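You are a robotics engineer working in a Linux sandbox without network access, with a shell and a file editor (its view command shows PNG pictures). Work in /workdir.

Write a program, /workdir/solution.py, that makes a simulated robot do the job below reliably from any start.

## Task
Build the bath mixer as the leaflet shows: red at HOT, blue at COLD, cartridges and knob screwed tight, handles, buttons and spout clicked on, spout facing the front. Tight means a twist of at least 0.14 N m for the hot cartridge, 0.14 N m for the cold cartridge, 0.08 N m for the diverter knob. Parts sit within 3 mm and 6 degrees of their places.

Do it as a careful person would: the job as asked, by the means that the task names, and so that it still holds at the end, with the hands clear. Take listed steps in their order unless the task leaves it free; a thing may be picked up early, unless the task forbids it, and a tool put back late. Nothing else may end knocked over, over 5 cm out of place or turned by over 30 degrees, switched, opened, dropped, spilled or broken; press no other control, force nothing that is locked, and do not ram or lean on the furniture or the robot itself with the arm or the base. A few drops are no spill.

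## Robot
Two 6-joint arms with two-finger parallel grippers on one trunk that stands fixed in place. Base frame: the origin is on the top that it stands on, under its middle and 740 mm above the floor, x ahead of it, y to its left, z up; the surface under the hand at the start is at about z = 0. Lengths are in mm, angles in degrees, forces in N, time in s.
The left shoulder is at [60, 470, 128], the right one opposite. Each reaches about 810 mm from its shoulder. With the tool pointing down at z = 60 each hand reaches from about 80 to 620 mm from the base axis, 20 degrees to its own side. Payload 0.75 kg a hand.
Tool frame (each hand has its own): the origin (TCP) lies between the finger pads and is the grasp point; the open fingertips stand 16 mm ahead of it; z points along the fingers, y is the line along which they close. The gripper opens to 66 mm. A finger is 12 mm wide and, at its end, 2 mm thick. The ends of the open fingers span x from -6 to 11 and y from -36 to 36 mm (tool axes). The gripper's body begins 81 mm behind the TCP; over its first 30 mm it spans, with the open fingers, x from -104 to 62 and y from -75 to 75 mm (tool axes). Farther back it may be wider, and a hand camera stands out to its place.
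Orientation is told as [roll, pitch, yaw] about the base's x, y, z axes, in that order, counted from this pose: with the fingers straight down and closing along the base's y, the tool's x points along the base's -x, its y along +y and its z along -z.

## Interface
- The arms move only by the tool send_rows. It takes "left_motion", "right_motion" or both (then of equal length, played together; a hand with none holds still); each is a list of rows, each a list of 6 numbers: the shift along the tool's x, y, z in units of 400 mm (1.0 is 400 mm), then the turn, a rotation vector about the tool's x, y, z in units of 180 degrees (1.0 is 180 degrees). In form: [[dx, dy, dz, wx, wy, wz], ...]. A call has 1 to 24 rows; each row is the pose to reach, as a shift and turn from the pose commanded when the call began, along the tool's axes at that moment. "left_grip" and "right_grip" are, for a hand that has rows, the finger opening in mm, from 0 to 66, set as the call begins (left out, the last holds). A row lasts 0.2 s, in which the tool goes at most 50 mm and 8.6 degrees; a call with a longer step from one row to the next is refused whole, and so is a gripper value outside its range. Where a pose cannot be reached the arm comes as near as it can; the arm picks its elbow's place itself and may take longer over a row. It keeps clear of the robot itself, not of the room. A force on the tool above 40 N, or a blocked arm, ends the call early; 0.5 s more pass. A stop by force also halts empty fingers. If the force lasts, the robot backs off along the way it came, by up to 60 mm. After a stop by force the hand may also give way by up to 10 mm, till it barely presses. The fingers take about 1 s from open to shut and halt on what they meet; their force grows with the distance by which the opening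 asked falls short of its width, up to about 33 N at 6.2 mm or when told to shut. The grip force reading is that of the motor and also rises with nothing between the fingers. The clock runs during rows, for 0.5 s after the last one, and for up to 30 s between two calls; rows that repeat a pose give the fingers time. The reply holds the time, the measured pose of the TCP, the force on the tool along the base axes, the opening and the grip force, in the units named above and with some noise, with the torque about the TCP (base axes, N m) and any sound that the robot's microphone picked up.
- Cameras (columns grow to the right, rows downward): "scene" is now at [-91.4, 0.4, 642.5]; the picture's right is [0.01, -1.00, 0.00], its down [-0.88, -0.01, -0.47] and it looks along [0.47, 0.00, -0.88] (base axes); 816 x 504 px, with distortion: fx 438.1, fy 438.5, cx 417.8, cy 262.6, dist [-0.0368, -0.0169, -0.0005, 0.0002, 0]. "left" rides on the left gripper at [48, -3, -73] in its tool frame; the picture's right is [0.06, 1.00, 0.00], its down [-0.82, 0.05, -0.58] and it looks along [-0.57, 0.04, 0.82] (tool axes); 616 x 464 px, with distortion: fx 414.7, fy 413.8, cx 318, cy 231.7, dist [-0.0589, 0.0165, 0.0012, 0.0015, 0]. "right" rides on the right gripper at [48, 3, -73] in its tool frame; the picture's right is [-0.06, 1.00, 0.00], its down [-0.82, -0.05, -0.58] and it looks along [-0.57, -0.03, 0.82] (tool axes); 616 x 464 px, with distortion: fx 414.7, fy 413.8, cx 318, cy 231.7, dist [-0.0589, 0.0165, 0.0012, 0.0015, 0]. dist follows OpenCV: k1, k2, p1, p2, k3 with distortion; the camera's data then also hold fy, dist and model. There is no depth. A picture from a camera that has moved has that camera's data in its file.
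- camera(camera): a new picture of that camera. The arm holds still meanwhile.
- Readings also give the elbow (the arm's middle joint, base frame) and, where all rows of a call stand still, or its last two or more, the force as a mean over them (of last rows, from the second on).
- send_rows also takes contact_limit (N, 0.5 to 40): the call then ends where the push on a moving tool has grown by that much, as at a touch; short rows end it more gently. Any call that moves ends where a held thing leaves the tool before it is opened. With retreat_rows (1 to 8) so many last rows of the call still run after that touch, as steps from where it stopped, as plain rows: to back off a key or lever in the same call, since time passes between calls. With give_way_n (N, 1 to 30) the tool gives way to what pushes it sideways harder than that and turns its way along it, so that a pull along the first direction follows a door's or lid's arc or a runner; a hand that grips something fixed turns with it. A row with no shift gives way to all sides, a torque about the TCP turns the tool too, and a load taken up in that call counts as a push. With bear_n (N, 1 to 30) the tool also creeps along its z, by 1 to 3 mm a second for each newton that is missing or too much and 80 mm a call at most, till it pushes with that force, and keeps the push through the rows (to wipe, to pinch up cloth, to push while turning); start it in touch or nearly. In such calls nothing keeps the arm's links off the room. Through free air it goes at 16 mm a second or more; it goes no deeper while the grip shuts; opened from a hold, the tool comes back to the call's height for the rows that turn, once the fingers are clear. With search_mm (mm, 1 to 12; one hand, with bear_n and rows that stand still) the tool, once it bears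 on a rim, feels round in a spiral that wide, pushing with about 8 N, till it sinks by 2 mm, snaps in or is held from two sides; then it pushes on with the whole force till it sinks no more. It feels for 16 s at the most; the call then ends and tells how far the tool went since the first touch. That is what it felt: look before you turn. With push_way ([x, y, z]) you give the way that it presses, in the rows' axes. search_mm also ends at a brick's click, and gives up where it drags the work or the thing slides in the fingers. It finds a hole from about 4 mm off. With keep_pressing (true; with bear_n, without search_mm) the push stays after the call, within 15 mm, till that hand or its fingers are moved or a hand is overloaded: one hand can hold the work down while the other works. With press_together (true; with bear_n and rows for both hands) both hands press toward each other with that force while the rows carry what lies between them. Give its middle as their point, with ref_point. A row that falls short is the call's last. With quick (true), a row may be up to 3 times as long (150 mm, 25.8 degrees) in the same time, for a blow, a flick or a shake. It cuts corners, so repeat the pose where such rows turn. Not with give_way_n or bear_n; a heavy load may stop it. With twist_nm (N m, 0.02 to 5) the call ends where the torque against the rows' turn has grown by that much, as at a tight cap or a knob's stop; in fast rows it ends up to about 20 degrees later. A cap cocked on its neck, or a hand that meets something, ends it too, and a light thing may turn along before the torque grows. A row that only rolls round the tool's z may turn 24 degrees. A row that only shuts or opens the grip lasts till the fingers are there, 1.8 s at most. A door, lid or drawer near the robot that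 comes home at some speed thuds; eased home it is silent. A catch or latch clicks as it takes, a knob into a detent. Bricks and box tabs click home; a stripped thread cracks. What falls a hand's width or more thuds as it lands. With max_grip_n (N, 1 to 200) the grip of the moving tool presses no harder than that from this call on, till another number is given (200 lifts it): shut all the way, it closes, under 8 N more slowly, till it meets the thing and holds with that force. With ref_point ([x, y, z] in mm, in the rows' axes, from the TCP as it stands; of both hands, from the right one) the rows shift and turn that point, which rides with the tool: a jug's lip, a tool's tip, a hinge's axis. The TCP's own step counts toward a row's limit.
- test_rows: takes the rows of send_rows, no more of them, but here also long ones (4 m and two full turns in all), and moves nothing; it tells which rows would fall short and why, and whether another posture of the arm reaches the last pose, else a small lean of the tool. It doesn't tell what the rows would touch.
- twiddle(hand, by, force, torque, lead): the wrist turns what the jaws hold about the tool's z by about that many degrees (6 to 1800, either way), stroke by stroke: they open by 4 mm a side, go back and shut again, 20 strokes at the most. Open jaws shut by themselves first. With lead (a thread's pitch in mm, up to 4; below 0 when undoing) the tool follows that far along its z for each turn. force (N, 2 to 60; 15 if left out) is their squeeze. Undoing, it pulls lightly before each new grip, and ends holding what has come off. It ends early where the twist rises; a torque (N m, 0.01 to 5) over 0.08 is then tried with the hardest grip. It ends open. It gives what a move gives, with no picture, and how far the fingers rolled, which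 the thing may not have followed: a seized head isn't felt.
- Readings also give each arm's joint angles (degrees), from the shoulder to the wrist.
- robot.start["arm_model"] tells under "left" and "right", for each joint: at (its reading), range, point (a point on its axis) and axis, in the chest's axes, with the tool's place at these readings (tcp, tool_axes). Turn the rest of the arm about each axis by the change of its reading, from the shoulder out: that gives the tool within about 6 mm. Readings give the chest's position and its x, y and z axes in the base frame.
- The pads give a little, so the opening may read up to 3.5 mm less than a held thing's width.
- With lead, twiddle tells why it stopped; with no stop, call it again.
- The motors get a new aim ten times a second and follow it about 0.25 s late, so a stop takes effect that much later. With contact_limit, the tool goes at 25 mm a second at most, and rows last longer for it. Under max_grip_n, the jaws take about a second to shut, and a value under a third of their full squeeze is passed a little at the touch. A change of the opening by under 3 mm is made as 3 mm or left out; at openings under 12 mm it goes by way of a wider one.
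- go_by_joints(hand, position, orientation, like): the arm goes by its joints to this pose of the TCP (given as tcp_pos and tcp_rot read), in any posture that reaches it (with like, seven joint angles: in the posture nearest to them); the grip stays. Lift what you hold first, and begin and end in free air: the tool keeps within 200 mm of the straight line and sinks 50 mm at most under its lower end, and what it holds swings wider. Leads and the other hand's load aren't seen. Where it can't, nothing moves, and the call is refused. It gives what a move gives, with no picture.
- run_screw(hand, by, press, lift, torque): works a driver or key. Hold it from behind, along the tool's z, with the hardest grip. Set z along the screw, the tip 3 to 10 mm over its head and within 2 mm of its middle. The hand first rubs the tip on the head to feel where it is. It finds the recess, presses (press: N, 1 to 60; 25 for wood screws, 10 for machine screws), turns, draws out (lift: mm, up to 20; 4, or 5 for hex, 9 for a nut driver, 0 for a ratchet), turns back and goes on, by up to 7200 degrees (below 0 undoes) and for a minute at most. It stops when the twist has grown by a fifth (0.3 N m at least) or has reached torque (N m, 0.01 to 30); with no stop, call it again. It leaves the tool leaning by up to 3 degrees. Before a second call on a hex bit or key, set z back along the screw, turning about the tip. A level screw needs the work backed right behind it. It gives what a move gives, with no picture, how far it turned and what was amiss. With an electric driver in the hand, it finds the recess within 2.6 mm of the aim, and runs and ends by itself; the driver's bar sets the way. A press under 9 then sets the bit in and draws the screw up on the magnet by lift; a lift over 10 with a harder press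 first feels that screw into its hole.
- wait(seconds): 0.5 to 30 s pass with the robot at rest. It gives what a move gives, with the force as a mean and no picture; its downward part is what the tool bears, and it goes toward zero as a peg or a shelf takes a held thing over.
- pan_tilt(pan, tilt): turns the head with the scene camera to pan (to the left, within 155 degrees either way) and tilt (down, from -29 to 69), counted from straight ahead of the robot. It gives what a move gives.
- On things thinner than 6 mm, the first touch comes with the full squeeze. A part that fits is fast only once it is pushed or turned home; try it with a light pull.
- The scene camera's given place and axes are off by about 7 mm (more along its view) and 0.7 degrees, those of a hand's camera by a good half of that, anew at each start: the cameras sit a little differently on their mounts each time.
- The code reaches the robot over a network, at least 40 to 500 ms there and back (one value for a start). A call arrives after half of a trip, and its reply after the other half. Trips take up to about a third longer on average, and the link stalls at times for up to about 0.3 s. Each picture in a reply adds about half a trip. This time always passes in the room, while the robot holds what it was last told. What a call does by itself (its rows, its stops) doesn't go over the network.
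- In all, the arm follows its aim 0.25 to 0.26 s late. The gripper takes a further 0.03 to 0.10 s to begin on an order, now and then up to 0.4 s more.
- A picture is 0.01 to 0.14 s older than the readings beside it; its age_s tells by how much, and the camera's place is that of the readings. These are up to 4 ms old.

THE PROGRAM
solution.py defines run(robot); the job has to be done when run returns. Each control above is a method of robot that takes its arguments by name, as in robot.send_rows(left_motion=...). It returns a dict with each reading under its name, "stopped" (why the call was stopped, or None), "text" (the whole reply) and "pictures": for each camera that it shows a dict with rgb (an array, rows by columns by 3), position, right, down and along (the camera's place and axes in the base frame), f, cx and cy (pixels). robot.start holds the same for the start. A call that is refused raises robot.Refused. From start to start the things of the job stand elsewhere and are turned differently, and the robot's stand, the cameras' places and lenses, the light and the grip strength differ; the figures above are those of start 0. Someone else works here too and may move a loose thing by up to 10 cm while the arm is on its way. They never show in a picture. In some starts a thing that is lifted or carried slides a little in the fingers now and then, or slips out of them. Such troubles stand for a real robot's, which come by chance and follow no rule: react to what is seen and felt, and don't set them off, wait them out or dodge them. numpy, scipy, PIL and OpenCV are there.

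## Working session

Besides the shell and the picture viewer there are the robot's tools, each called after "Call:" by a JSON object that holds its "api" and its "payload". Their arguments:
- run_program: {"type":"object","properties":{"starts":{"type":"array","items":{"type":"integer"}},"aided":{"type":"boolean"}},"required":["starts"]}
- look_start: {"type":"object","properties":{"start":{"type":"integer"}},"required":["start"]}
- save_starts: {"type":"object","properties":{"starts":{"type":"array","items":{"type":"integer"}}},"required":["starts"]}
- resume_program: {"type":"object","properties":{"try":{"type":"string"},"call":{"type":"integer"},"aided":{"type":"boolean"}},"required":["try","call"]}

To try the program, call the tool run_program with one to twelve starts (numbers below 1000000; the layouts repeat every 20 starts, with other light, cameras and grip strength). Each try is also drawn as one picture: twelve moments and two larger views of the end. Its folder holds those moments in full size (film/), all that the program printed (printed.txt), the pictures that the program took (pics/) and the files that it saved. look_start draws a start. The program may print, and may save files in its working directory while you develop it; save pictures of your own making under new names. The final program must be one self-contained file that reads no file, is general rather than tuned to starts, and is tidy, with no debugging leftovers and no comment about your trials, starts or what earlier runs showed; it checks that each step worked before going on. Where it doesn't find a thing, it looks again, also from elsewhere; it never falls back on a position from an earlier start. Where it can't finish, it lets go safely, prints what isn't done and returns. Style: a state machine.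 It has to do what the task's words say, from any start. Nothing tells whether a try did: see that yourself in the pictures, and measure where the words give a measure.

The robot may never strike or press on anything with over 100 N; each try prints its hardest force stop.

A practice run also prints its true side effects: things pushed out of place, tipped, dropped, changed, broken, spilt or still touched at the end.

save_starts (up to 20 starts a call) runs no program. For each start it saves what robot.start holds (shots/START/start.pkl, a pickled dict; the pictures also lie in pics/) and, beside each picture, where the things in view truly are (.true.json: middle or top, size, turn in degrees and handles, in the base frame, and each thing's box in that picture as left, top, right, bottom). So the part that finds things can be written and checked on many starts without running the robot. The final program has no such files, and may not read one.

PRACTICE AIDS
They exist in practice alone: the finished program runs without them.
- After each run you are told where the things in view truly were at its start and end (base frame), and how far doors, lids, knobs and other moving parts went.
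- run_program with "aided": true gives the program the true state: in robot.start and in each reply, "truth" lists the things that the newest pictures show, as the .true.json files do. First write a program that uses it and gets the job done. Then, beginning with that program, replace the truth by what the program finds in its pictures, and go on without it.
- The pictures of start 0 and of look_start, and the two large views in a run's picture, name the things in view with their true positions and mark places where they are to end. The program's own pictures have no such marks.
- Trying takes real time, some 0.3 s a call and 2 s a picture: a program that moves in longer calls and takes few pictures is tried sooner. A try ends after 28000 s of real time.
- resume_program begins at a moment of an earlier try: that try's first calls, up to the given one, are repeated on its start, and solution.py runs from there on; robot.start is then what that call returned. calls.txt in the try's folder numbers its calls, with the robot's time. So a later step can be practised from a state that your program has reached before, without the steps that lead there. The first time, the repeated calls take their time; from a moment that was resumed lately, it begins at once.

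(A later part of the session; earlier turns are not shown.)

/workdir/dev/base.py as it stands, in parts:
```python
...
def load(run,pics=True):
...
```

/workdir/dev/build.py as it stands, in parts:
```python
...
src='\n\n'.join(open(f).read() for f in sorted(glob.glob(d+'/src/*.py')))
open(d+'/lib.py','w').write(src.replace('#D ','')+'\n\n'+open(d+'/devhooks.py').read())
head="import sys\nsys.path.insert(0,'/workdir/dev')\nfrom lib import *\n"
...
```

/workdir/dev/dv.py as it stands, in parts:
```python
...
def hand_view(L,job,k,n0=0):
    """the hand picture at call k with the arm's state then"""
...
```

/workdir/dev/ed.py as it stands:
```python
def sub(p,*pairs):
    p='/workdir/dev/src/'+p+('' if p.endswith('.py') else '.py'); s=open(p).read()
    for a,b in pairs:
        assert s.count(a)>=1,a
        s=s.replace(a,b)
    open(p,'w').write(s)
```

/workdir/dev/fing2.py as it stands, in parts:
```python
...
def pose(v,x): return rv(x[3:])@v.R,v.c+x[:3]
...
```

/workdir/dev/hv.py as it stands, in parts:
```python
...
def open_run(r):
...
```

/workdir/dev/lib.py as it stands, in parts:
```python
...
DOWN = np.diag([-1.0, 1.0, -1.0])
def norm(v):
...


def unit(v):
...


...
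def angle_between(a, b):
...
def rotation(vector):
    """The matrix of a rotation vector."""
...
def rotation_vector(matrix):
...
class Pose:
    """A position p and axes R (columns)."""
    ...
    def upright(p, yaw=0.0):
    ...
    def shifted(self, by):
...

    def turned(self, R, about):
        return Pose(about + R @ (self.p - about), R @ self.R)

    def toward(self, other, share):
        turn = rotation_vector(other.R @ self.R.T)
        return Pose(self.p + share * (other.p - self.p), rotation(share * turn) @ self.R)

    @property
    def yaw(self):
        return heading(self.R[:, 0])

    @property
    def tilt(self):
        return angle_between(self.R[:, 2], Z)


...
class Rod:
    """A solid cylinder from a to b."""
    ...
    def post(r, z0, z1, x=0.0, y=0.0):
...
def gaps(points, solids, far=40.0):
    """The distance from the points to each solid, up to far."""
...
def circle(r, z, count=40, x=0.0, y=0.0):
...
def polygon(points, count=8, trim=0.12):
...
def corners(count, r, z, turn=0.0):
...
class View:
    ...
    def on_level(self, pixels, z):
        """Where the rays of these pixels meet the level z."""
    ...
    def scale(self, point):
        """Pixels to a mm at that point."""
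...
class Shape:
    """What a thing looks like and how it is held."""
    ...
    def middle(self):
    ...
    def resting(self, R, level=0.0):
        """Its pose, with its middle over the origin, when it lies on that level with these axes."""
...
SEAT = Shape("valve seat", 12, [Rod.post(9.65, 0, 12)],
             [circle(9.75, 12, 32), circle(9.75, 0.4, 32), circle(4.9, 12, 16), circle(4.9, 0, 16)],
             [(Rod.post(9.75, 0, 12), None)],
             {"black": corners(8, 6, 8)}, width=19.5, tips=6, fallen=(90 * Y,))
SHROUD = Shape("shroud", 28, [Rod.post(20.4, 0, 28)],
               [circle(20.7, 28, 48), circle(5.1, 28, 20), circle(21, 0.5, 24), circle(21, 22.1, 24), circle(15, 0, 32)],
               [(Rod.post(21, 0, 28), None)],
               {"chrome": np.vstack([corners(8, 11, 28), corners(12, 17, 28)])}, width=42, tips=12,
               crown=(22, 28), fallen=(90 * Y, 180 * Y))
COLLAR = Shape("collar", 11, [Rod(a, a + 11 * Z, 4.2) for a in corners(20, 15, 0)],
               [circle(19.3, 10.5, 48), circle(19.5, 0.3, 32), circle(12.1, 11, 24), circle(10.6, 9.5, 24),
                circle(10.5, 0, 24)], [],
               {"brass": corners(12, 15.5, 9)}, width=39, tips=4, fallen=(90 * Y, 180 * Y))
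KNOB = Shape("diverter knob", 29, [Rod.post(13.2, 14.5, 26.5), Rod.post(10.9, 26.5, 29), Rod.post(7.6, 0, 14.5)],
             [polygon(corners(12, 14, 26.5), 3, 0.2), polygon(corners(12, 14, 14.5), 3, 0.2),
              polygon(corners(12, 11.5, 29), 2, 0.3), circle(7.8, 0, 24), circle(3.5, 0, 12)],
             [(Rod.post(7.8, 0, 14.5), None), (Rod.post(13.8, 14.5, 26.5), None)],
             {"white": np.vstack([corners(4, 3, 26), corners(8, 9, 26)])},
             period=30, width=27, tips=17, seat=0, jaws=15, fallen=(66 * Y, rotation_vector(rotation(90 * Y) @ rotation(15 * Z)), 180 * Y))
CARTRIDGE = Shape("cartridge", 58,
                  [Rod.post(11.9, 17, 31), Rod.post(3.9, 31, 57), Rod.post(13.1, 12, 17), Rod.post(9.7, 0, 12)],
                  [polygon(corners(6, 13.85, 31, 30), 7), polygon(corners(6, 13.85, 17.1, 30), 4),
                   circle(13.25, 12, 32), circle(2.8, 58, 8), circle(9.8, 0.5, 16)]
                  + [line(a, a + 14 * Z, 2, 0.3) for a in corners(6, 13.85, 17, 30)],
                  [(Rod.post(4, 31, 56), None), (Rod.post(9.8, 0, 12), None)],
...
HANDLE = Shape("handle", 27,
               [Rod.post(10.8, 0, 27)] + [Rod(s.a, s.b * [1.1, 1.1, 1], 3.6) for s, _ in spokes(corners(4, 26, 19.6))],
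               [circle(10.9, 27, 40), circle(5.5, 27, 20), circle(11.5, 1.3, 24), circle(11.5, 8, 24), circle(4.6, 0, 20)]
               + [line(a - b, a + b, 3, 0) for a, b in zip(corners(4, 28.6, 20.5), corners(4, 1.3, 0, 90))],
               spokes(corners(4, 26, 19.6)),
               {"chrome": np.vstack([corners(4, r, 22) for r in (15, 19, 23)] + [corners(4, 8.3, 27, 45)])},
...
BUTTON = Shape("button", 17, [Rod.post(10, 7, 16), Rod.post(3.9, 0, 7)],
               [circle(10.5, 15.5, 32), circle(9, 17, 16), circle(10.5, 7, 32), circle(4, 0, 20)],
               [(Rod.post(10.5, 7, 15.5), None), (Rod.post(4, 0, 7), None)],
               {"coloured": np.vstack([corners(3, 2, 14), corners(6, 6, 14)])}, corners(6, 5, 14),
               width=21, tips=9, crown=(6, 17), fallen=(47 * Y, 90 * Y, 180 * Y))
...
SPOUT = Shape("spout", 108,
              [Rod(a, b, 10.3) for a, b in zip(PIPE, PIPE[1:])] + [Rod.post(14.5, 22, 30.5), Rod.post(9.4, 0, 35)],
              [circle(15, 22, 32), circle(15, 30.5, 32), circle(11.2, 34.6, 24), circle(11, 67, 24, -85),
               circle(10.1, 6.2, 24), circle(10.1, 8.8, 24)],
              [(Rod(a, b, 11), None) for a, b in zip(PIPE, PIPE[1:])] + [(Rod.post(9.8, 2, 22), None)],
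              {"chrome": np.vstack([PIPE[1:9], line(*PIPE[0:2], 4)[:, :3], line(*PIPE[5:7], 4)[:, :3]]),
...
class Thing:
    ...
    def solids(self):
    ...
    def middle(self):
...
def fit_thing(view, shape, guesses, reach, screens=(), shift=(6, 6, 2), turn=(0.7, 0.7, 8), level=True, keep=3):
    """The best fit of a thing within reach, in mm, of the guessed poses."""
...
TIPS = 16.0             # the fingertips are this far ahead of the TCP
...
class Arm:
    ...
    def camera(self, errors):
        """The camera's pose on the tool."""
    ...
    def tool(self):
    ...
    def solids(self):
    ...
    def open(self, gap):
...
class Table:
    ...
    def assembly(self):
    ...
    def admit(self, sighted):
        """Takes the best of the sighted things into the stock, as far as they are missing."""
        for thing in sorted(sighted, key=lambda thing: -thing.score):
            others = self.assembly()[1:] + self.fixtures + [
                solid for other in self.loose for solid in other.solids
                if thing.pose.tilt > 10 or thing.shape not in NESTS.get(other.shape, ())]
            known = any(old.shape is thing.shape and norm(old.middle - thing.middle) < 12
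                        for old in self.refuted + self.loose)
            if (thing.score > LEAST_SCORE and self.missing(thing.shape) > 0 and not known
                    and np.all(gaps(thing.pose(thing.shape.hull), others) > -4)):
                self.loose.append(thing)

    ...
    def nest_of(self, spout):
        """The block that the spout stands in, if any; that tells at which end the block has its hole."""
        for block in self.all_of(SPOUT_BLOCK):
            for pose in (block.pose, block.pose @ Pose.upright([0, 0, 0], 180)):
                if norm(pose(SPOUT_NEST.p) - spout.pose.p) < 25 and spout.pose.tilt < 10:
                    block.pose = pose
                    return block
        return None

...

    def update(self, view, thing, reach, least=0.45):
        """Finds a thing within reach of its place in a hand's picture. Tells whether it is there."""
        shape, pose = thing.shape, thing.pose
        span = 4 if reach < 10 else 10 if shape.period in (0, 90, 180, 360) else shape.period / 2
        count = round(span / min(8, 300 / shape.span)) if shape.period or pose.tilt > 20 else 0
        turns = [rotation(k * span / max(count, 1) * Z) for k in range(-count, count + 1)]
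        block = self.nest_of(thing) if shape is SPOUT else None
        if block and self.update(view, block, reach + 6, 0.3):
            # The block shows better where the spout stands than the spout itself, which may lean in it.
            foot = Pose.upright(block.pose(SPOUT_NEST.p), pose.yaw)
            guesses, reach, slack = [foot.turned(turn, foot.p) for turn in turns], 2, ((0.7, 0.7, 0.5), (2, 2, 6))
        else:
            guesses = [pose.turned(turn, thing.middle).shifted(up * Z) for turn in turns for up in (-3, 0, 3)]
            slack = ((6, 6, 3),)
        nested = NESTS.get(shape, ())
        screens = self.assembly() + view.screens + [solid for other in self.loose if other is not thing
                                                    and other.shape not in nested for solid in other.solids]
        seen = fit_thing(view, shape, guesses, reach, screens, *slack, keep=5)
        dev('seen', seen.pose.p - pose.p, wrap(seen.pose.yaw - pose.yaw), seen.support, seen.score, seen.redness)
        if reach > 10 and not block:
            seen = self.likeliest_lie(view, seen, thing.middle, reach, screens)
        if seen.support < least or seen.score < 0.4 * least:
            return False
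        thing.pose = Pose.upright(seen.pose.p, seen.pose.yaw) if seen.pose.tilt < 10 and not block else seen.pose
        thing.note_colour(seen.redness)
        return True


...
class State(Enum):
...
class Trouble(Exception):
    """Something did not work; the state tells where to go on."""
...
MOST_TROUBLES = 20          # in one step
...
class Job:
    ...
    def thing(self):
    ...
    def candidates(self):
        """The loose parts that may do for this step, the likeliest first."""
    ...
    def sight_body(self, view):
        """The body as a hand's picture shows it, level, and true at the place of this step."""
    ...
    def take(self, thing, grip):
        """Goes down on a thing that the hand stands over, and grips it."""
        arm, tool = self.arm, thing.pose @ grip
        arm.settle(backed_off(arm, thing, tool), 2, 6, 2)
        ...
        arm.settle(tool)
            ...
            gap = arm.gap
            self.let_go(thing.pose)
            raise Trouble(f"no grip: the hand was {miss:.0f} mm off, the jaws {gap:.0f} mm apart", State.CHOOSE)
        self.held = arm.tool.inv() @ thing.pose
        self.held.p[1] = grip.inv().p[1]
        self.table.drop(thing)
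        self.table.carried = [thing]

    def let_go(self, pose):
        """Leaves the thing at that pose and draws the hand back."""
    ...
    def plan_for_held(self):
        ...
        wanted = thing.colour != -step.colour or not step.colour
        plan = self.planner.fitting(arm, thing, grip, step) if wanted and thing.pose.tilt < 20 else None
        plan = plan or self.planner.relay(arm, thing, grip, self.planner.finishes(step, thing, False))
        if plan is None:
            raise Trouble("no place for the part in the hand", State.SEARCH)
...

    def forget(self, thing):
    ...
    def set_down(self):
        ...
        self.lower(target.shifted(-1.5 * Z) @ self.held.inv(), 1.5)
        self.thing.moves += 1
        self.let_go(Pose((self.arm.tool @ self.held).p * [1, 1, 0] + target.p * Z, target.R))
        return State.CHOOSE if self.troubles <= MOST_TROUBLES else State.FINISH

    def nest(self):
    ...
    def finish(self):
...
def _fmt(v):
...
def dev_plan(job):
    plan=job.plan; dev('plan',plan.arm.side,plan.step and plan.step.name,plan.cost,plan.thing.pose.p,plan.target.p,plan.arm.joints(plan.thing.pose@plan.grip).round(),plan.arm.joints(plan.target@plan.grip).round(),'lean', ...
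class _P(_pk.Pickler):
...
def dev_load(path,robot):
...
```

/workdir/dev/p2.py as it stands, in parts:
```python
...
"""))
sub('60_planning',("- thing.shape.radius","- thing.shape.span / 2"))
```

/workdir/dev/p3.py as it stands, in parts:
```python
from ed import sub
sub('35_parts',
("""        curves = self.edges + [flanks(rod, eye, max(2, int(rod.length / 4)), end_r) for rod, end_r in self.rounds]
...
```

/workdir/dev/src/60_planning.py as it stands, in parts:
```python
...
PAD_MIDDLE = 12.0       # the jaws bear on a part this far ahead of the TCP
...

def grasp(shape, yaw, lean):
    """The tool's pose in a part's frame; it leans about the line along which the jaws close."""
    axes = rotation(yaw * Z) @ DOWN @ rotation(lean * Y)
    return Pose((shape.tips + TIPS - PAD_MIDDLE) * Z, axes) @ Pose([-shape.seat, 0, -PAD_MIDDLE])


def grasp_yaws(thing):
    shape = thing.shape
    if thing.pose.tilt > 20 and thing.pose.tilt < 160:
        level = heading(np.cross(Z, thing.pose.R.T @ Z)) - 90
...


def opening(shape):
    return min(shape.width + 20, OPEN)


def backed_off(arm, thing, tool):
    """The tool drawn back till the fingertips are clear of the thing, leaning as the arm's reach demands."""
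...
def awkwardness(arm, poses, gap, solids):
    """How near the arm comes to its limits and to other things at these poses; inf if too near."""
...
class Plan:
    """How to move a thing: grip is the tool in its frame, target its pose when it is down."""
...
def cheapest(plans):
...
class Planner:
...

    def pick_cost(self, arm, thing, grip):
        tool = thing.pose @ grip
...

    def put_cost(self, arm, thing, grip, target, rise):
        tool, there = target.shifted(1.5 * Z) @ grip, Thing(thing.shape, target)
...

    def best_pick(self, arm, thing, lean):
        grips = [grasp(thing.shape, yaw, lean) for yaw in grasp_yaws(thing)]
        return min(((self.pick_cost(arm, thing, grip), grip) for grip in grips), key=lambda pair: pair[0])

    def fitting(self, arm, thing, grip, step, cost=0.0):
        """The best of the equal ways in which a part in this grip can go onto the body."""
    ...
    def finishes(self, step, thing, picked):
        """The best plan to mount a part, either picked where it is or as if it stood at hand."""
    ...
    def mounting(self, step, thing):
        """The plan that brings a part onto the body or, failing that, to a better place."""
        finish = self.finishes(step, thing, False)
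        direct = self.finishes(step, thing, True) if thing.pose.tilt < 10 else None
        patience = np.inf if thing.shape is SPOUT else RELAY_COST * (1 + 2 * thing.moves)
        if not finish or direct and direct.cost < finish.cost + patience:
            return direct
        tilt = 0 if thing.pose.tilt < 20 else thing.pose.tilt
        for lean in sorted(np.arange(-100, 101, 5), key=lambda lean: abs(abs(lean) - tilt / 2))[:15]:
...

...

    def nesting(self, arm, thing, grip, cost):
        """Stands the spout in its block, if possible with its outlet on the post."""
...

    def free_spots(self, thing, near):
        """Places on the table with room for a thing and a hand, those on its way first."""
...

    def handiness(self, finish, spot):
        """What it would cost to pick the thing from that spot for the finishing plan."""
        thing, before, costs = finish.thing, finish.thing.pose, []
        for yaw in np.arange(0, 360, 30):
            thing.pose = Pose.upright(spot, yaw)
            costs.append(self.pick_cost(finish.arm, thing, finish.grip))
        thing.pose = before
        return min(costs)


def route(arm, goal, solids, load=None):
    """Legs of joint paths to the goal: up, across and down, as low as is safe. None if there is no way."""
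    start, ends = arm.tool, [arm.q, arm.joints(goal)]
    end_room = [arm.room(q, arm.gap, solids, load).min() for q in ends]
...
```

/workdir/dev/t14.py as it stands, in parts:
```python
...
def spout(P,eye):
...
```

```bash
cd /workdir/dev; cat > p4.py <<'E'
from ed import sub
sub('36_finding',
("""    step = min(15, 350 / np.linalg.norm(shape.hull - point, axis=1).max())
""","""    scale = view.scale(view.on_level(pixel, level)[0])
    step = min(15, 350 / np.linalg.norm(shape.hull - point, axis=1).max() / max(1, 0.6 * scale))
"""))
sub('50_table',("fit.merit + 0.1 * (fit is seen)","fit.merit + 0.12 * (fit is seen)"))
E
PYTHONPATH=. python3 p4.py; python3 build.py; export OMP_NUM_THREADS=1;  python3 t31.py knob,shroud,seat,cart,handle | grep -v "T  0"
cat > t34.py <<'E'
from hv import *
OLD=Shape("diverter knob", 29, [Rod.post(13.1, 18, 29), Rod.post(7, 0, 18)],[polygon(corners(12, 13.75, 29), 3, 0.2), polygon(corners(12, 13.75, 18), 3, 0.2)], [],KNOB.paints,period=30)
for run in sorted(glob.glob('/workdir/runs/035_*')):
    L=load(run); n0=0
    fs=sorted(glob.glob(run+'/ck/*.ck'),key=lambda f:(int(os.path.basename(f).split('_')[0]),os.path.getmtime(f))); s=run[-2:]
    for f in fs:
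        st=os.path.basename(f).split('_',1)[1][:-3]
        if st not in('INSERT','CHECK'): continue
        job,_=dev_load(f,None)
        if job.step is None or job.step.shape is not KNOB: continue
        k=int(os.path.basename(f).split('_')[0])+1
        while L[k][0]!='camera': k+=1
        a,v=hand_view(L,job,k,0)
        if st=='INSERT':
            v.pose=a.camera(a.errors); s+=' held'
            for sh in (OLD,KNOB):
                r=fit_thing(v,sh,[job.held.shifted(z*Z) for z in(-3,0,3)],6,(),(3,1,4),(1,3,3),level=False,keep=6); s+=' %s %.2f'%(lib._fmt(r.middle),r.support)
        else:
            v.screens=job.thing.solids; body=job.sight_body(v); home=Pose.upright(body([*job.step.at,70.5]),job.thing.pose.yaw); s+=' | check'
            for sh in (OLD,KNOB):
                r=fit_thing(v,sh,[home@Pose.upright(z*Z,t) for z in(-3,0,3) for t in (-10,0,10)],3,job.table.assembly(),(4,4,4),keep=5); s+=' %s %.2f'%(lib._fmt(a.tool.R.T@(r.pose.p-home.p)),r.support)
    print(s)
E
python3 t34.py
```

```text
cartridg 6:298 T 96 z12 | 0:0.21/0.17 96:0.73/0.66 *96:0.77/0.68
cartridg 0:241 T 97 z12 | 0:0.17/0.12 97:0.64/0.64 *97:0.78/0.78
cartridg 0:296 T 97 z12 | 0:0.18/0.09 93:0.52/0.43 *96:0.64/0.46
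cartridg 10:188 T 97 z12 | 0:0.18/0.14 97:0.68/0.68 *97:0.83/0.83
cartridg 6:327 T 97 z12 | 0:0.18/0.02 96:0.74/0.59 *96:0.81/0.65
diverter 4:51 T 66 z13 | 0:0.48/0.47 *65:0.63/0.62 91:0.28/0.28 180:0.26/0.26
diverter 0:88 T 90 z14 | 0:0.25/0.17 64:0.26/0.20 *89:0.52/0.48 180:0.23/0.15
diverter 2:52 T 90 z14 | 0:0.27/0.20 67:0.24/0.24 *91:0.47/0.47 179:0.24/0.20
diverter 6:84 T180 z15 | 0:0.41/0.18 65:0.30/0.21 88:0.36/0.13 *180:0.86/0.38
handle   0:267 T 44 z17 | 0:0.23/0.06 *45:0.60/0.25 58:0.28/0.13 89:0.32/0.12 180:0.24/0.13
handle   6:270 T 58 z17 | 1:0.27/0.08 44:0.29/0.07 *57:0.55/0.30 89:0.32/0.16 180:0.21/0.07
handle   6:352 T180 z14 | 1:0.40/0.18 42:0.31/0.15 57:0.27/0.18 91:0.21/0.10 *179:0.60/0.56
shroud   10:122 T 90 z21 | 0:0.19/0.12 *90:0.54/0.00 180:0.21/0.15
shroud   10:221 T180 z14 | 0:0.59/0.56 90:0.30/0.06 *180:0.84/0.73
valve se 6:241 T 90 z 9 | 0:0.26/0.11 *91:0.75/0.23
valve se 0:123 T180 z 6 | *0:0.96/0.32 96:0.69/0.15
60 held [-1.0 0.1 19.2] 0.58 [-2.3 -0.3 18.9] 0.52 | check [1.2 0.2 0.1] 0.94 [-0.0 0.1 -0.1] 0.70
61 held [1.0 0.1 19.3] 0.72 [-0.3 -0.0 19.0] 0.50 | check [1.5 0.1 -0.7] 0.92 [0.2 -0.0 -0.3] 0.64
62 held [-0.4 -0.0 18.9] 0.76 [-1.9 -0.0 18.7] 0.46 | check [1.4 -0.1 -0.3] 0.94 [-0.0 0.0 -0.2] 0.67
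63 held [-0.1 0.0 19.2] 0.58 [-1.4 -0.2 19.3] 0.50 | check [1.3 -0.2 -0.1] 0.91 [0.2 -0.3 -0.3] 0.63
64
65 held [0.1 0.0 17.7] 0.97 [-1.3 0.0 17.3] 0.68 | check [1.0 -0.0 0.6] 0.94 [-0.1 0.0 -0.0] 0.70
66 held [0.6 -0.0 20.0] 0.72 [-0.8 -0.3 19.8] 0.62 | check [0.9 0.0 0.4] 0.92 [-0.3 -0.1 0.2] 0.71
67 held [0.6 0.0 18.3] 0.69 [-0.7 -0.1 18.0] 0.58 | check [1.0 0.1 0.4] 0.90 [-0.0 0.1 0.0] 0.66
68 held [0.5 0.1 19.1] 0.89 [-1.3 -0.1 18.9] 0.65 | check [1.5 0.2 0.2] 0.94 [-0.1 -0.0 0.1] 0.74
69 held [-1.4 -0.0 17.8] 0.65 [-2.8 -0.2 17.4] 0.55 | check [1.2 0.2 -0.5] 0.96 [-0.3 0.1 0.0] 0.71
70 held [1.3 0.1 18.8] 0.89 [-0.1 -0.1 18.2] 0.61 | check [1.4 0.0 0.2] 0.91 [0.2 -0.0 -0.3] 0.65
74 held [0.1 0.1 19.6] 0.81 [-1.3 -0.2 19.2] 0.55 | check [1.2 0.2 0.1] 0.92 [-0.3 0.1 0.2] 0.63
```

```bash
cd /workdir/dev; cat > p5.py <<'E'
from ed import sub
sub('35_parts',
('''{"chrome": np.vstack([corners(8, 11, 28), corners(12, 17, 28)])}, width=42, tips=12,
               crown=(22, 28), fallen=(90 * Y, 180 * Y))''','''{"chrome": np.vstack([corners(8, 11, 28), corners(12, 17, 28), corners(4, 4, 14), corners(4, 4, 21)])},
               width=42, tips=12, crown=(22, 28), fallen=(90 * Y, 180 * Y))'''),
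("""               [circle(20.7, 28, 48), circle(5.1, 28, 20), circle(21, 0.5, 24), circle(21, 22.1, 24), circle(15, 0, 32)],
               [(Rod.post(21, 0, 28), None)],
""","""               [circle(20.7, 28, 48), circle(5.1, 28, 20), circle(21, 0.5, 24), circle(21, 22.1, 24),
                circle(15, 0, 32)], [(Rod.post(21, 0, 28), None)],
"""),
("""             period=30, width=27, tips=17, seat=0, jaws=15, fallen=(66 * Y, rotation_vector(rotation(90 * Y) @ rotation(15 * Z)), 180 * Y))
""","""             period=30, width=27, tips=17, seat=0, jaws=15, fallen=(66 * Y, 90 * rotation(15 * Z) @ Y, 180 * Y))
"""),
("""    @property
    def evidence(self):""","""    @property
    def fallen(self):
        return self.pose.tilt > 20

    @property
    def evidence(self):"""))
sub('50_table',
("def update(self, view, thing, reach, least=0.45):","def update(self, view, thing, reach, least=0.4):"),
("if seen.support < least or seen.score < 0.4 * least:","if seen.support < least or seen.merit < 1.5 * least:"),
("if shape.period or pose.tilt > 20 else 0","if shape.period or thing.fallen else 0"),
("if seen.pose.tilt < 10 and not block else seen.pose","if not seen.fallen and not block else seen.pose"),
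("if thing.pose.tilt > 10 or thing.shape not in","if thing.fallen or thing.shape not in"),
("< 25 and spout.pose.tilt < 10:","< 25 and not spout.fallen:"))
sub('60_planning',
('''def grasp(shape, yaw, lean):
    """The tool's pose in a part's frame; it leans about the line along which the jaws close."""
    axes = rotation(yaw * Z) @ DOWN @ rotation(lean * Y)
    return Pose((shape.tips + TIPS - PAD_MIDDLE) * Z, axes)''','''def grasp(shape, yaw, lean, slide=0.0):
    """The tool's pose in a part's frame; it leans about the line along which the jaws close."""
    axes = rotation(yaw * Z) @ DOWN @ rotation(lean * Y)
    return Pose((shape.tips + TIPS - PAD_MIDDLE + slide) * Z, axes)'''),
("    if thing.pose.tilt > 20 and thing.pose.tilt < 160:","    if 20 < thing.pose.tilt < 160 and shape is not HANDLE:"),
('''def opening(shape):''','''def stages(thing):
    """The tilts at which a thing may be set down, best first. A hand can tip it by little more than 90 degrees."""
    return [90, 180] if thing.pose.tilt > 120 else [0, 8, thing.pose.tilt] if thing.fallen else [0]


def holds(thing, tilt):
    """The leans and slides of the grips in which a thing may be brought to that tilt, best first."""
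    now = thing.pose.tilt if thing.fallen else 0
    leans = [lean for lean in range(-175, 181, 5) if max(abs(abs(lean) - now), abs(abs(lean) - tilt)) < 56]
    ideal = 0 if thing.shape is HANDLE and tilt < 20 else (now + tilt) / 2      # the spokes leave little room to lean
    slides = (-5, -7) if now > 120 else (0, 12, 24) if thing.shape is SPOUT and now else (0,)
    return [(lean, slide) for slide in slides for lean in sorted(leans, key=lambda lean: abs(abs(lean) - ideal))[:15]]


def opening(shape):'''),
('''    def best_pick(self, arm, thing, lean):
        grips = [grasp(thing.shape, yaw, lean) for yaw in grasp_yaws(thing)]''','''    def best_pick(self, arm, thing, lean, slide=0.0):
        grips = [grasp(thing.shape, yaw, lean, slide) for yaw in grasp_yaws(thing)]'''),
("""        direct = self.finishes(step, thing, True) if thing.pose.tilt < 10 else None
""","""        direct = None if thing.fallen else self.finishes(step, thing, True)
"""))
s=open('src/60_planning.py').read()
a=s.index("        tilt = 0 if thing.pose.tilt < 20"); b=s.index("    def nesting(")
s=s[:a]+'''        for tilt in stages(thing):
            for hold in holds(thing, tilt):
                picks = [(arm, *self.best_pick(arm, thing, *hold)) for arm in self.arms]
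                relay = cheapest(self.relay(arm, thing, grip, tilt, None if thing.fallen else finish, cost)
                                 for arm, cost, grip in picks if cost < np.inf)
                if relay:
                    return relay
        return direct

    def relay(self, arm, thing, grip, tilt, finish=None, cost=0.0):
        """Sets a part down at that tilt, for the arm of the finishing plan or else for the same arm."""
        if thing.shape is SPOUT and tilt < 20:
            return self.nesting(arm, thing, grip, cost)
        jaws = grip.R[:, 1]
        lie = rotation(np.copysign(tilt, np.cross(Z, grip.R[:, 2]) @ jaws) * jaws)
        spots = [spot for spot in self.free_spots(thing, finish.target.p * [1, 1, 0] if finish else thing.middle)
                 if all(norm((spot - a.chain.shoulder)[:2]) < 545 for a in (arm, finish.arm if finish else arm))]
        best = None
        for rank, spot in enumerate(spots[:12] + spots[12:140:8]):
            price = cost + rank / 2 + (self.handiness(finish, spot) if finish else 0)
            for yaw in np.arange(0, 360, 30) if price < np.inf else ():
                there = Thing(thing.shape, thing.shape.resting(rotation(yaw * Z) @ lie).shifted(spot))
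                total = price + self.put_cost(arm, thing, grip, there.pose, 20)
                if total < (best.cost if best else np.inf) and not finish:
                    total += self.next_pick_cost(arm, thing, there)
                best = cheapest([best, Plan(arm, thing, grip, there.pose, total)])
            if best and best.cost < cost + 10:
                break
        return best

'''+s[b:]
a=s.index("    def handiness("); b=s.index("def route(")
s=s[:a]+'''    def handiness(self, finish, spot):
        """What it would cost to pick the thing from that spot for the finishing plan."""
        return min(self.pick_cost(finish.arm, finish.thing, finish.grip, Pose.upright(spot, yaw))
                   for yaw in np.arange(0, 360, 30))

    def next_pick_cost(self, arm, thing, there):
        """What it would cost to pick the thing from there for its next stage."""
        lean, slide = holds(there, stages(there)[0])[0] if there.shape is not HANDLE else (there.pose.tilt / 2, 0)
        return min(self.pick_cost(arm, thing, grasp(thing.shape, yaw, sign * lean, slide), there.pose)
                   for yaw in grasp_yaws(there)[::1 + len(grasp_yaws(there)) // 8] for sign in (1, -1))


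'''+s[b:]
a=s.index("    def pick_cost("); b=s.index("    def put_cost(")
s=s[:a]+'''    def pick_cost(self, arm, thing, grip, pose):
        tool, there = pose @ grip, Thing(thing.shape, pose)
        poses = [tool, backed_off(arm, there, tool), tool.shifted(28 * Z)]
        return awkwardness(arm, poses, opening(thing.shape), self.table.solids(thing) + there.solids)

'''+s[b:]
s=s.replace("((self.pick_cost(arm, thing, grip), grip) for grip in grips)","((self.pick_cost(arm, thing, grip, thing.pose), grip) for grip in grips)")
open('src/60_planning.py','w').write(s)
sub('70_job',
("""        plan = self.planner.fitting(arm, thing, grip, step) if wanted and thing.pose.tilt < 20 else None
        plan = plan or self.planner.relay(arm, thing, grip, self.planner.finishes(step, thing, False))
""","""        plan = self.planner.fitting(arm, thing, grip, step) if wanted and not thing.fallen else None
        if plan is None and not thing.fallen:
            plan = self.planner.relay(arm, thing, grip, 0, self.planner.finishes(step, thing, False))
        for tilt in stages(thing):
            plan = plan or self.planner.relay(arm, thing, grip, tilt)
"""),
("""        self.thing.moves += 1
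        self.let_go(Pose((self.arm.tool @ self.held).p * [1, 1, 0] + target.p * Z, target.R))
        return State.CHOOSE if self.troubles <= MOST_TROUBLES else State.FINISH
""","""        self.troubles += self.thing.moves > 1
        self.thing.moves += 1
        foot = (self.arm.tool @ self.held).p * [1, 1, 0]
        self.let_go(Pose(foot + target.p * Z, target.R) if target.tilt > 20 else Pose.upright(foot, target.yaw))
        return State.CHOOSE if self.troubles <= MOST_TROUBLES else State.FINISH
"""),
("""            self.let_go(thing.pose)
            raise Trouble(f"no grip""","""            self.let_go(thing.pose)
            if gap < 3:
                self.forget(thing)
                self.table.spilt = True
            raise Trouble(f"no grip"""))
sub('devhooks'.join(['../','']),("'lean',angle_between(plan.grip.R[:,2],-Z))","'lean',angle_between(plan.grip.R[:,2],-Z),'tilt',plan.thing.pose.tilt,plan.target.tilt)"))
E
PYTHONPATH=. python3 p5.py; python3 build.py; export OMP_NUM_THREADS=1
cat > t35.py <<'E'
"""offline: chains of plans for fallen parts at random places"""
from hv import *
import multiprocessing as mp
def one(seed):
    rng=np.random.default_rng(seed)
    run=sorted(glob.glob('/workdir/runs/035_*'))[seed%12]
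    cks=[f for f in sorted(glob.glob(run+'/ck/*_CHOOSE.ck'),key=lambda f:int(os.path.basename(f).split('_')[0]))]
    shape=[SEAT,CARTRIDGE,SHROUD,KNOB,HANDLE,BUTTON,COLLAR,SPOUT][seed%8]
    for f in cks:
        job,_=dev_load(f,None)
        if job.step and job.step.shape is shape and job.candidates(): break
    else: return ''
    th=job.candidates()[0]; tip=shape.fallen[rng.integers(len(shape.fallen))]
    if shape is SPOUT and not th.fallen: job.table.nest_of(th)
    for _ in range(200):
        th2=Thing(shape,shape.resting(rotation(rng.uniform(0,360)*Z)@rotation(tip)).shifted(th.middle*[1,1,0]+np.r_[rng.normal(0,50,2),0]))
        if gaps(th2.pose(shape.hull),job.table.solids(th)[1:]).min()>1: break
    th.pose=th2.pose; s='%d %-8s (%.0f,%.0f) T%.0f:'%(seed,shape.name[:8],*th.middle[:2],th.pose.tilt); t=time.time()
    for k in range(7):
        plan=job.planner.mounting(job.step,th)
        if not plan: s+=' NONE'; break
        s+=' | %s L%.0f c%.0f >%s'%(plan.arm.side[0],angle_between(plan.grip.R[:,2],-Z),plan.cost,plan.step.name[:12] if plan.step else 'T%.0f(%.0f,%.0f)'%(plan.target.tilt,*plan.target.p[:2]))
        if plan.step is job.step: break
        th.moves+=1; th.pose=plan.target if plan.target.tilt>20 else Pose.upright(plan.target.p*[1,1,plan.step is not None],plan.target.yaw)
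        if shape is HANDLE and abs(th.pose.tilt-90)<5:
            ax=unit(np.cross(th.pose.R[:,2],Z)); th.pose=shape.resting(rotation(32*ax)@th.pose.R).shifted(th.middle*[1,1,0])
    return s+' %.0fs'%(time.time()-t)
if __name__=='__main__':
    for s in mp.Pool(2).imap(one,range(int(sys.argv[1]),int(sys.argv[2]))): print(s,flush=True)
E
time python3 t35.py 0 40
```

```text
0 valve se (214,310) T90: | l L50 c6 >T0(210,320) | l L0 c11 >hot valve se 5s
1 cartridg (435,205) T95: NONE 0s
2 shroud   (271,167) T180: | l L135 c3 >T90(277,192) | l L45 c3 >T0(270,180) | l L0 c1 >hot shroud 5s
3 diverter (100,-335) T180: | r L130 c18 >T90(96,-296) | r L45 c7 >T0(110,-300) | r L0 c8 >diverter kno 4s

5 button   (309,343) T180: | l L130 c9 >T90(268,372) | l L40 c3 >T0(270,380) | l L0 c2 >hot button 6s
6 collar   (51,-220) T90: | r L60 c12 >T8(111,-220) | r L0 c4 >collar 4s
7 spout    (441,-482) T92: | r L45 c6 >spout into i | r L0 c6 >spout 1s
8 valve se (206,205) T90: | l L90 c4 >T90(207,175) | l L50 c9 >T0(210,180) | l L0 c11 >hot valve se 7s
9 cartridg (396,335) T95: | l L55 c4 >T0(370,340) | l L0 c2 >hot cartridg 1s
10 shroud   (135,39) T180: | l L135 c7 >T90(137,28) | l L45 c3 >T0(130,40) | l L0 c1 >hot shroud 4s
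11 diverter (233,-411) T66: | r L45 c15 >T0(230,-400) | r L0 c4 >diverter kno 1s
12 handle   (170,309) T90: | l L50 c19 >T0(170,320) | l L0 c8 >hot handle 1s
13 button   (436,240) T180: | l L130 c20 >T90(464,234) | l L40 c3 >T0(490,240) | l L0 c2 >hot button 5s
14 collar   (290,-322) T90: | r L45 c20 >T0(250,-360) | r L0 c5 >collar 4s
15 spout    (401,-300) T92: | r L90 c8 >T92(323,-408) | r L45 c4 >spout into i | r L2 c10 >spout 1s
16 valve se (483,475) T90: | l L50 c4 >T0(510,400) | l L0 c11 >hot valve se 6s
17 cartridg (429,550) T95: | l L45 c4 >T0(490,400) | l L0 c2 >hot cartridg 1s
18 shroud   (568,283) T180: | l L135 c9 >T90(478,333) | l L45 c5 >T0(490,340) | l L2 c2 >hot shroud 4s
19 diverter (344,-335) T90: | r L60 c10 >T8(329,-322) | r L0 c2 >diverter kno 1s
20 handle   (225,360) T180: | l L135 c18 >T90(240,370) | l L15 c15 >T0(230,360) | l L0 c6 >hot handle 4s
21 button   (411,284) T47: | l L25 c2 >T0(390,280) | l L0 c2 >hot button 3s
22 collar   (133,-118) T180: | r L135 c3 >T90(134,-116) | r L45 c3 >T0(130,-120) | r L0 c5 >collar 9s
23 spout    (489,-402) T92: | r L45 c13 >spout into i | r L0 c7 >spout 1s
24 valve se (238,220) T90: | l L90 c10 >T90(215,243) | l L50 c16 >T0(210,240) | l L0 c11 >hot valve se 10s
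25 cartridg (431,393) T95: | l L55 c11 >T0(490,400) | l L0 c2 >hot cartridg 1s
26 shroud   (350,367) T180: | l L135 c3 >T90(366,386) | l L45 c3 >T0(370,400) | l L0 c1 >hot shroud 2s
27 diverter (127,-361) T66: | r L35 c18 >T0(170,-340) | r L0 c8 >diverter kno 2s

29 button   (328,307) T180: | l L130 c10 >T90(298,282) | l L40 c3 >T0(290,280) | l L0 c2 >hot button 6s
30 collar   (130,-224) T90: | r L45 c3 >T0(130,-220) | r L0 c4 >collar 4s
31 spout    (513,-484) T92: | r L55 c9 >spout into i | r L0 c6 >spout 1s
32 valve se (240,181) T90: | l L60 c5 >T8(229,180) | l L0 c11 >hot valve se 5s
33 cartridg (570,316) T95: | l L55 c15 >T8(512,403) | l L0 c2 >hot cartridg 2s
34 shroud   (163,28) T90: | r L90 c5 >T90(156,20) | l L45 c3 >T0(170,20) | l L0 c1 >hot shroud 6s
35 diverter (229,-349) T66: | r L35 c8 >T0(230,-360) | r L0 c3 >diverter kno 1s
36 handle   (120,261) T58: | l L25 c26 >T0(130,260) | l L0 c8 >hot handle 1s
37 button   (322,269) T47: | l L25 c2 >T0(290,280) | l L0 c2 >hot button 3s
38 collar   (277,-271) T90: | r L60 c19 >T8(249,-240) | r L0 c5 >collar 7s
39 spout    (416,-360) T92: | r L45 c3 >spout into i | r L2 c10 >spout 1s
real	1m7.206s
user	2m7.341s
sys	0m0.154s
```

```bash
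cd /workdir/dev; export OMP_NUM_THREADS=1; cat > t36.py <<'E'
from t35 import *
import cProfile
run=sorted(glob.glob('/workdir/runs/035_*'))[1]
for f in sorted(glob.glob(run+'/ck/*_CHOOSE.ck'),key=lambda f:int(os.path.basename(f).split('_')[0])):
    job,_=dev_load(f,None)
    if job.step.shape is CARTRIDGE and job.candidates(): break
th=job.candidates()[0]; print(f,job.step.name,job.planner.finishes(job.step,th,False) is not None, job.table.body.p)
shape=CARTRIDGE; rng=np.random.default_rng(1); tip=shape.fallen[rng.integers(2)]
for _ in range(200):
    th2=Thing(shape,shape.resting(rotation(rng.uniform(0,360)*Z)@rotation(tip)).shifted(th.middle*[1,1,0]+np.r_[rng.normal(0,50,2),0]))
    if gaps(th2.pose(shape.hull),job.table.solids(th)[1:]).min()>1: break
th.pose=th2.pose; S=job.table.solids(th); g=gaps(th.pose(shape.hull),S); print(th.pose.R[:,2],[(type(s).__name__,s.middle.round(),round(x)) for s,x in zip(S,g) if x<40])
E
python3 t36.py; python3 build.py dev 036_start6:354; cat ../solution.py
```

```text
/workdir/runs/035_start61/ck/117_CHOOSE.ck hot cartridge True [359.26 -54.96  -0.  ]
[ 0.09  0.99 -0.09] [('Box', array([300.,   0., -50.]), 0), ('Box', array([388., 266.,   8.]), 2), ('Rod', array([389., 191.,  22.]), 22), ('Rod', array([389., 191.,  14.]), 28), ('Rod', array([388., 236.,  22.]), 36)]
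/workdir/runs/036_start6/ck/354_SEARCH.ck
import sys
sys.path.insert(0,'/workdir/dev')
from lib import *
def run(robot): dev_run(robot,'/workdir/runs/036_start6/ck/354_SEARCH.ck',None)
```

Call:
{"api": "resume_program", "payload": {"try": "036_start6", "call": 354}}

```text
start 6: the program ran to its end; ended at 4182 s after 1788 calls; force stops 5, the hardest at 52 N; side effects: none; picture: runs/037_start6/film.png
truly, at the start (base frame, mm): valve seat middle [306.0, 327.0, 6.0], turned -149.0 degrees; valve shroud middle [180.0, -134.0, 14.0], turned 84.0 degrees; valve seat middle [148.0, 172.0, 6.0], turned -118.0 degrees; valve shroud middle [523.0, 301.0, 14.0], turned 156.0 degrees; spout collar middle [179.0, -214.0, 6.0], turned 40.0 degrees; hot cartridge middle [351.0, 253.0, 35.0], turned -95.0 degrees; hot cross handle middle [190.0, 275.0, 14.0], turned -93.0 degrees; hot index button middle [341.0, 148.0, 20.0], turned -95.0 degrees; cold cartridge middle [345.0, 198.0, 35.0], turned -95.0 degrees; cold cross handle middle [237.0, 138.0, 14.0], turned 43.0 degrees; cold index button middle [337.0, 104.0, 20.0], turned -95.0 degrees; bath spout middle [390.0, -349.0, 62.0], turned -97.0 degrees; diverter knob middle [121.0, -313.0, 15.0], turned -113.0 degrees; bath mixer body middle [320.0, -100.0, 42.0], turned -90.0 degrees; cartridge block middle [344.0, 178.0, 9.0], turned -95.0 degrees; mixer leaflet middle [554.0, 23.0, 133.0], turned -89.0 degrees
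truly, at the end (base frame, mm): valve shroud middle [307.0, -191.0, 92.0], turned -165.0 degrees; valve shroud middle [308.0, -9.0, 92.0], turned 51.0 degrees; spout collar middle [308.0, -100.0, 84.0], turned 60.0 degrees; hot cross handle middle [308.0, -10.0, 122.0], turned 88.0 degrees; hot index button middle [308.0, -10.0, 137.0], turned 89.0 degrees; cold cross handle middle [308.0, -190.0, 122.0], turned -179.0 degrees; cold index button middle [308.0, -190.0, 137.0], turned -8.0 degrees; bath spout middle [266.0, -100.0, 123.0], turned -90.0 degrees; diverter knob middle [363.0, -100.0, 85.0], turned 38.0 degrees; spout block middle [392.0, -350.0, 36.0], turned -97.0 degrees
hot valve seat: no grip: the hand was 8 mm off, the jaws 38 mm apart
hot valve seat: no grip: the hand was 7 mm off, the jaws 38 mm apart
hot valve seat: no grip: the hand was 8 mm off, the jaws 39 mm apart
hot valve seat: mounted
cold valve seat: mounted
hot cartridge: no hand can take the part
hot cartridge: mounted
cold cartridge: mounted
hot shroud: the part slipped out of the hand
hot shroud: mounted
cold shroud: no hand can take the part
cold shroud: the part is not as it was seen
cold shroud: the part is not as it was seen
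cold shroud: mounted
diverter knob: no hand can take the part
diverter knob: no hand can take the part
diverter knob: the part is not under the hand
diverter knob: mounted
hot handle: no hand can take the part
hot handle: the part is not as it was seen
hot handle: no hand can take the part
hot handle: the part is not as it was seen
hot handle: the part is not as it was seen
hot handle: no hand can take the part
hot handle: no hand can take the part
hot handle: mounted
cold handle: the part is not as it was seen
cold handle: the part is not under the hand
cold handle: the part is not as it was seen
cold handle: no hand can take the part
cold handle: no hand can take the part
cold handle: no hand can take the part
cold handle: no hand can take the part
cold handle: the part is not as it was seen
cold handle: the part is not as it was seen
cold handle: the part is not as it was seen
cold handle: no hand can take the part
cold handle: the part is not under the hand
cold handle: the part is not under the hand
cold handle: the part is not under the hand
cold handle: the part is not under the hand
cold handle: the part is not under the hand
cold handle: the part is not under the hand
cold handle: the part is not under the hand
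cold handle: the part is not under the hand
cold handle: the part is not as it was seen
cold handle: mounted
hot button: the part is not under the hand
hot button: mounted
cold button: mounted
collar: mounted
spout: mounted
The mixer is built.
```

```bash
cd /workdir/runs/037_start6; cat > /workdir/dev/cl.sh <<'E'
#!/bin/bash
# cl.sh run from to : condensed log
awk -v a=$2 -v b=$3 '$1>=a&&$1<=b' /workdir/runs/$1*/dev.txt | grep -v -- "-- \|lowered\|lined up\| head \| press \|stroke\|tighten\| body " | sed -E 's/ \[[-0-9. ]*\] \[[-0-9. ]*\] lean/ lean/; s/\.[0-9]( |\])/\1/g; s/valve //; s/the part //' | cut -c1-${4:-170}
E
chmod +x /workdir/dev/cl.sh; /workdir/dev/cl.sh 037_start6 354 470; grep -n "force\|stopped" calls.txt | head -8 | cut -c1-200
```

```text
356 table [308 -107 0] blo68(331,171) blo55(380,-357) spo34(421,-363) col88(165,-219,T180) sea83(115,-33) but77(152,-56) but71(168,-43) shr67(549,261) han58(39,95,T180) s
358 table [308 -107 0] blo68(331,171) blo55(380,-357) spo34(421,-363) col88(165,-219,T180) sea83(115,-33) but77(152,-56) but71(168,-43) shr67(549,261) han58(39,95,T180) s
358 plan left None 13 [270 163 9] [229 120 1] lean 50 tilt 90 8.0
362 seen [0 -1 0] 0.83 0.78 0.57 0.00
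362 lies 89 1.36 0:0.53 89:1.33
362 plan left None 15 [270 162 9] [229 120 1] lean 50 tilt 89 8.0
366 seen [-1 -0 -1] 0.96 0.71 0.54 0.00
374 at grasp [-2 1 -7]
374 grip 38 0.10
377 PRINT hot seat: no grip: the hand was 8 mm off, the jaws 38 mm apart
377 plan left None 15 [269 162 8] [229 120 1] lean 50 tilt 89 8.0
382 seen [0 0 1] -1.00 0.75 0.61 0.00
382 lies 89 1.37 1:0.52 91:1.38
382 plan left None 15 [270 162 9] [229 120 1] lean 50 tilt 89 8.0
386 seen [-0 -0 -0] 0.36 0.66 0.50 0.00
394 at grasp [-2 0 -6]
394 grip 38 0.10
397 PRINT hot seat: no grip: the hand was 7 mm off, the jaws 38 mm apart
397 plan left None 14 [269 162 8] [229 120 1] lean 50 tilt 89 8.0
402 seen [0 0 0] -0.45 0.75 0.58 0.00
402 lies 89 1.34 1:0.51 91:1.33
402 plan left None 15 [270 162 9] [229 120 1] lean 50 tilt 89 8.0
406 seen [-0 0 -0] 0.14 0.70 0.53 0.00
413 at grasp [-5 -0 -5]
413 grip 39 0.00
416 PRINT hot seat: no grip: the hand was 8 mm off, the jaws 39 mm apart
416 plan left None 7 [270 163 8] [233 125 9] lean 90 tilt 89 89.5
422 seen [0 0 -0] 0.49 0.69 0.36 0.00
422 lies 89 1.05 1:0.41 90:1.14
422 plan left None 8 [270 163 8] [233 125 9] lean 90 tilt 89 89.7
424 seen [-0 0 0] 175 0.69 0.60 0.00
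428 at grasp [0 -0 -0]
430 grip 18 27.6
432 held [-0 0 -0] [-0 0 0] 0.78 0.69 0.78 0.00 18.6
436 held [-0 0 0] [0 -0 -0] 0.67 0.66 0.67 0.00 18.6
449 plan left None 3 [232 124 9] [230 120 0] lean 40 tilt 89 0.00
455 seen [-0 -0 0] 2.31 0.82 0.41 0.00
455 lies 89 1.24 1:0.61 90:1.27
455 plan left None 3 [231 124 10] [230 120 0] lean 40 tilt 89 0.00
459 seen [0 1 -1] 0.20 0.77 0.77 0.00
462 at grasp [0 -0 -0]
464 grip 18 27.8
466 held [-0 0 -0] [0 0 0] 0.80 0.70 0.80 0.00 18.6
```

```bash
cd /workdir/dev; cat > t37.py <<'E'
from hv import *
run,L,n0=open_run(sys.argv[1])
for i,(n,kw,r,tag) in enumerate(L):
    if r.get('stopped') and 'twist' not in r['stopped'] and 'torque' not in r['stopped']:
        side='left' if 'left_motion' in kw else 'right'
        st=sorted([(int(os.path.basename(f).split('_')[0]),os.path.getmtime(f),os.path.basename(f)) for f in glob.glob(run+'/ck/*.ck') if int(os.path.basename(f).split('_')[0])<i+n0])[-1][2]
        print(i+n0,st,side,r[side+'_tcp_pos'],r[side+'_tcp_rot'],r[side+'_wrist_force'],r['stopped'][:110])
E
python3 t37.py 037_start6; python3 rw.py 037_start6 366 376 | cut -c1-220; python3 hv.py 037_start6 366,459 1.2 150,100,616,464
```

```text
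371 362_GRASP.ck left [301.4, 172.3, 29.2] [3.9, -40.5, -177.8] [1.7, -0.6, 1.4] stopped in row 2 (left hand): the force on the tool passed its limit at 48 N (the readings are from after the 
392 382_GRASP.ck left [300.6, 173.1, 28.8] [3.1, -40.3, -177.1] [0.3, -0.5, 1.3] stopped in row 2 (left hand): the force on the tool passed its limit at 52 N (the readings are from after the 
408 402_GRASP.ck left [311.3, 177.9, 36.9] [4.1, -39.4, -176.4] [-4.7, 3.2, 1.4] stopped in row 3 (left hand): the force on the tool passed its limit at 47 N (the readings are from after the 
410 402_GRASP.ck left [311.2, 177.7, 37.0] [4.1, -39.3, -176.5] [1.1, 0.4, 3.6] stopped in row 3 (left hand): the force on the tool passed its limit at 40 N (the readings are from after the 
413 402_GRASP.ck left [297.7, 174.6, 30.3] [2.7, -40.5, -177.7] [0.6, -0.8, 3.4] stopped in row 2 (left hand): the force on the tool passed its limit at 48 N (the readings are from after the 
851 848_CARRY.ck left [241.9, 148.0, 89.4] [-1.1, 31.2, -3.2] [0.9, -1.7, 0.5] stopped in row 10 (left hand): the held thing left the tool; the commanded pose is now the measured one
1184 1172_INSERT.ck right [363.4, -92.7, 108.3] [-0.2, 4.8, 152.3] [-2.8, -3.3, 1.0] stopped in row 3 (right hand): it sank and bears again, or is held from two sides; the commanded pose is now t
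1355 1341_INSERT.ck left [312.1, -10.4, 139.6] [0.5, 0.1, -48.0] [8.4, -16.0, 9.2] stopped in row 3 (left hand): it sank and bears again, or is held from two sides; the commanded pose is now th
366 camera {'camera': 'left'}
367 2 [313.  174.2  40.7] [   1.7  -40.6 -176.1] F [ 2.2 -1.1  2.6] M -0.17 g 38.8 0.1 
368 3 [301.6 171.5  34. ] [   2.7  -39.3 -176.4] F [ 0.8 -0.2  3.5] M -0.09 g 38.8 0.0 
369 3 [301.4 172.4  29.2] [   4.   -40.5 -177.9] F [-5.7  6.1 25.4] M 0.07 g 38.4 0.0 
370 2 [301.4 172.4  29.2] [   3.9  -40.5 -177.8] F [ 0.   5.1 34.6] M -0.02 g 38.4 0.1 
371 2 [301.4 172.3  29.2] [   3.9  -40.5 -177.8] F [ 1.7 -0.6  1.4] M 0.14 g 38.4 0.2 stopped in row 2 (left hand): the force on the tool passed i
372 2 [301.4 172.4  29.2] [   3.8  -40.4 -177.8] F [ 0.7  0.7 10.9] M 0.16 g 38.4 0.1 
373 2 [301.2 172.3  29.4] [   3.2  -40.3 -176.9] F [ 4.1 -1.3 19.1] M -0.03 g 38.4 0.0 
374 2 [301.1 172.1  29.4] [   2.8  -39.9 -176.6] F [ 6.9 -1.8 28.5] M 0.06 g 38.1 0.1 
375 2 [301.1 172.1  29.5] [   2.7  -39.8 -176.5] F [ 1.2  2.6 24.8] M 0.12 g 38.4 0.0 
376 1 [299.4 170.6  28.7] [   2.3  -39.8 -176.2] F [ 4.  -0.1 22.2] M 0.03 g 33.2 0.1 t_grip=33.5 
```

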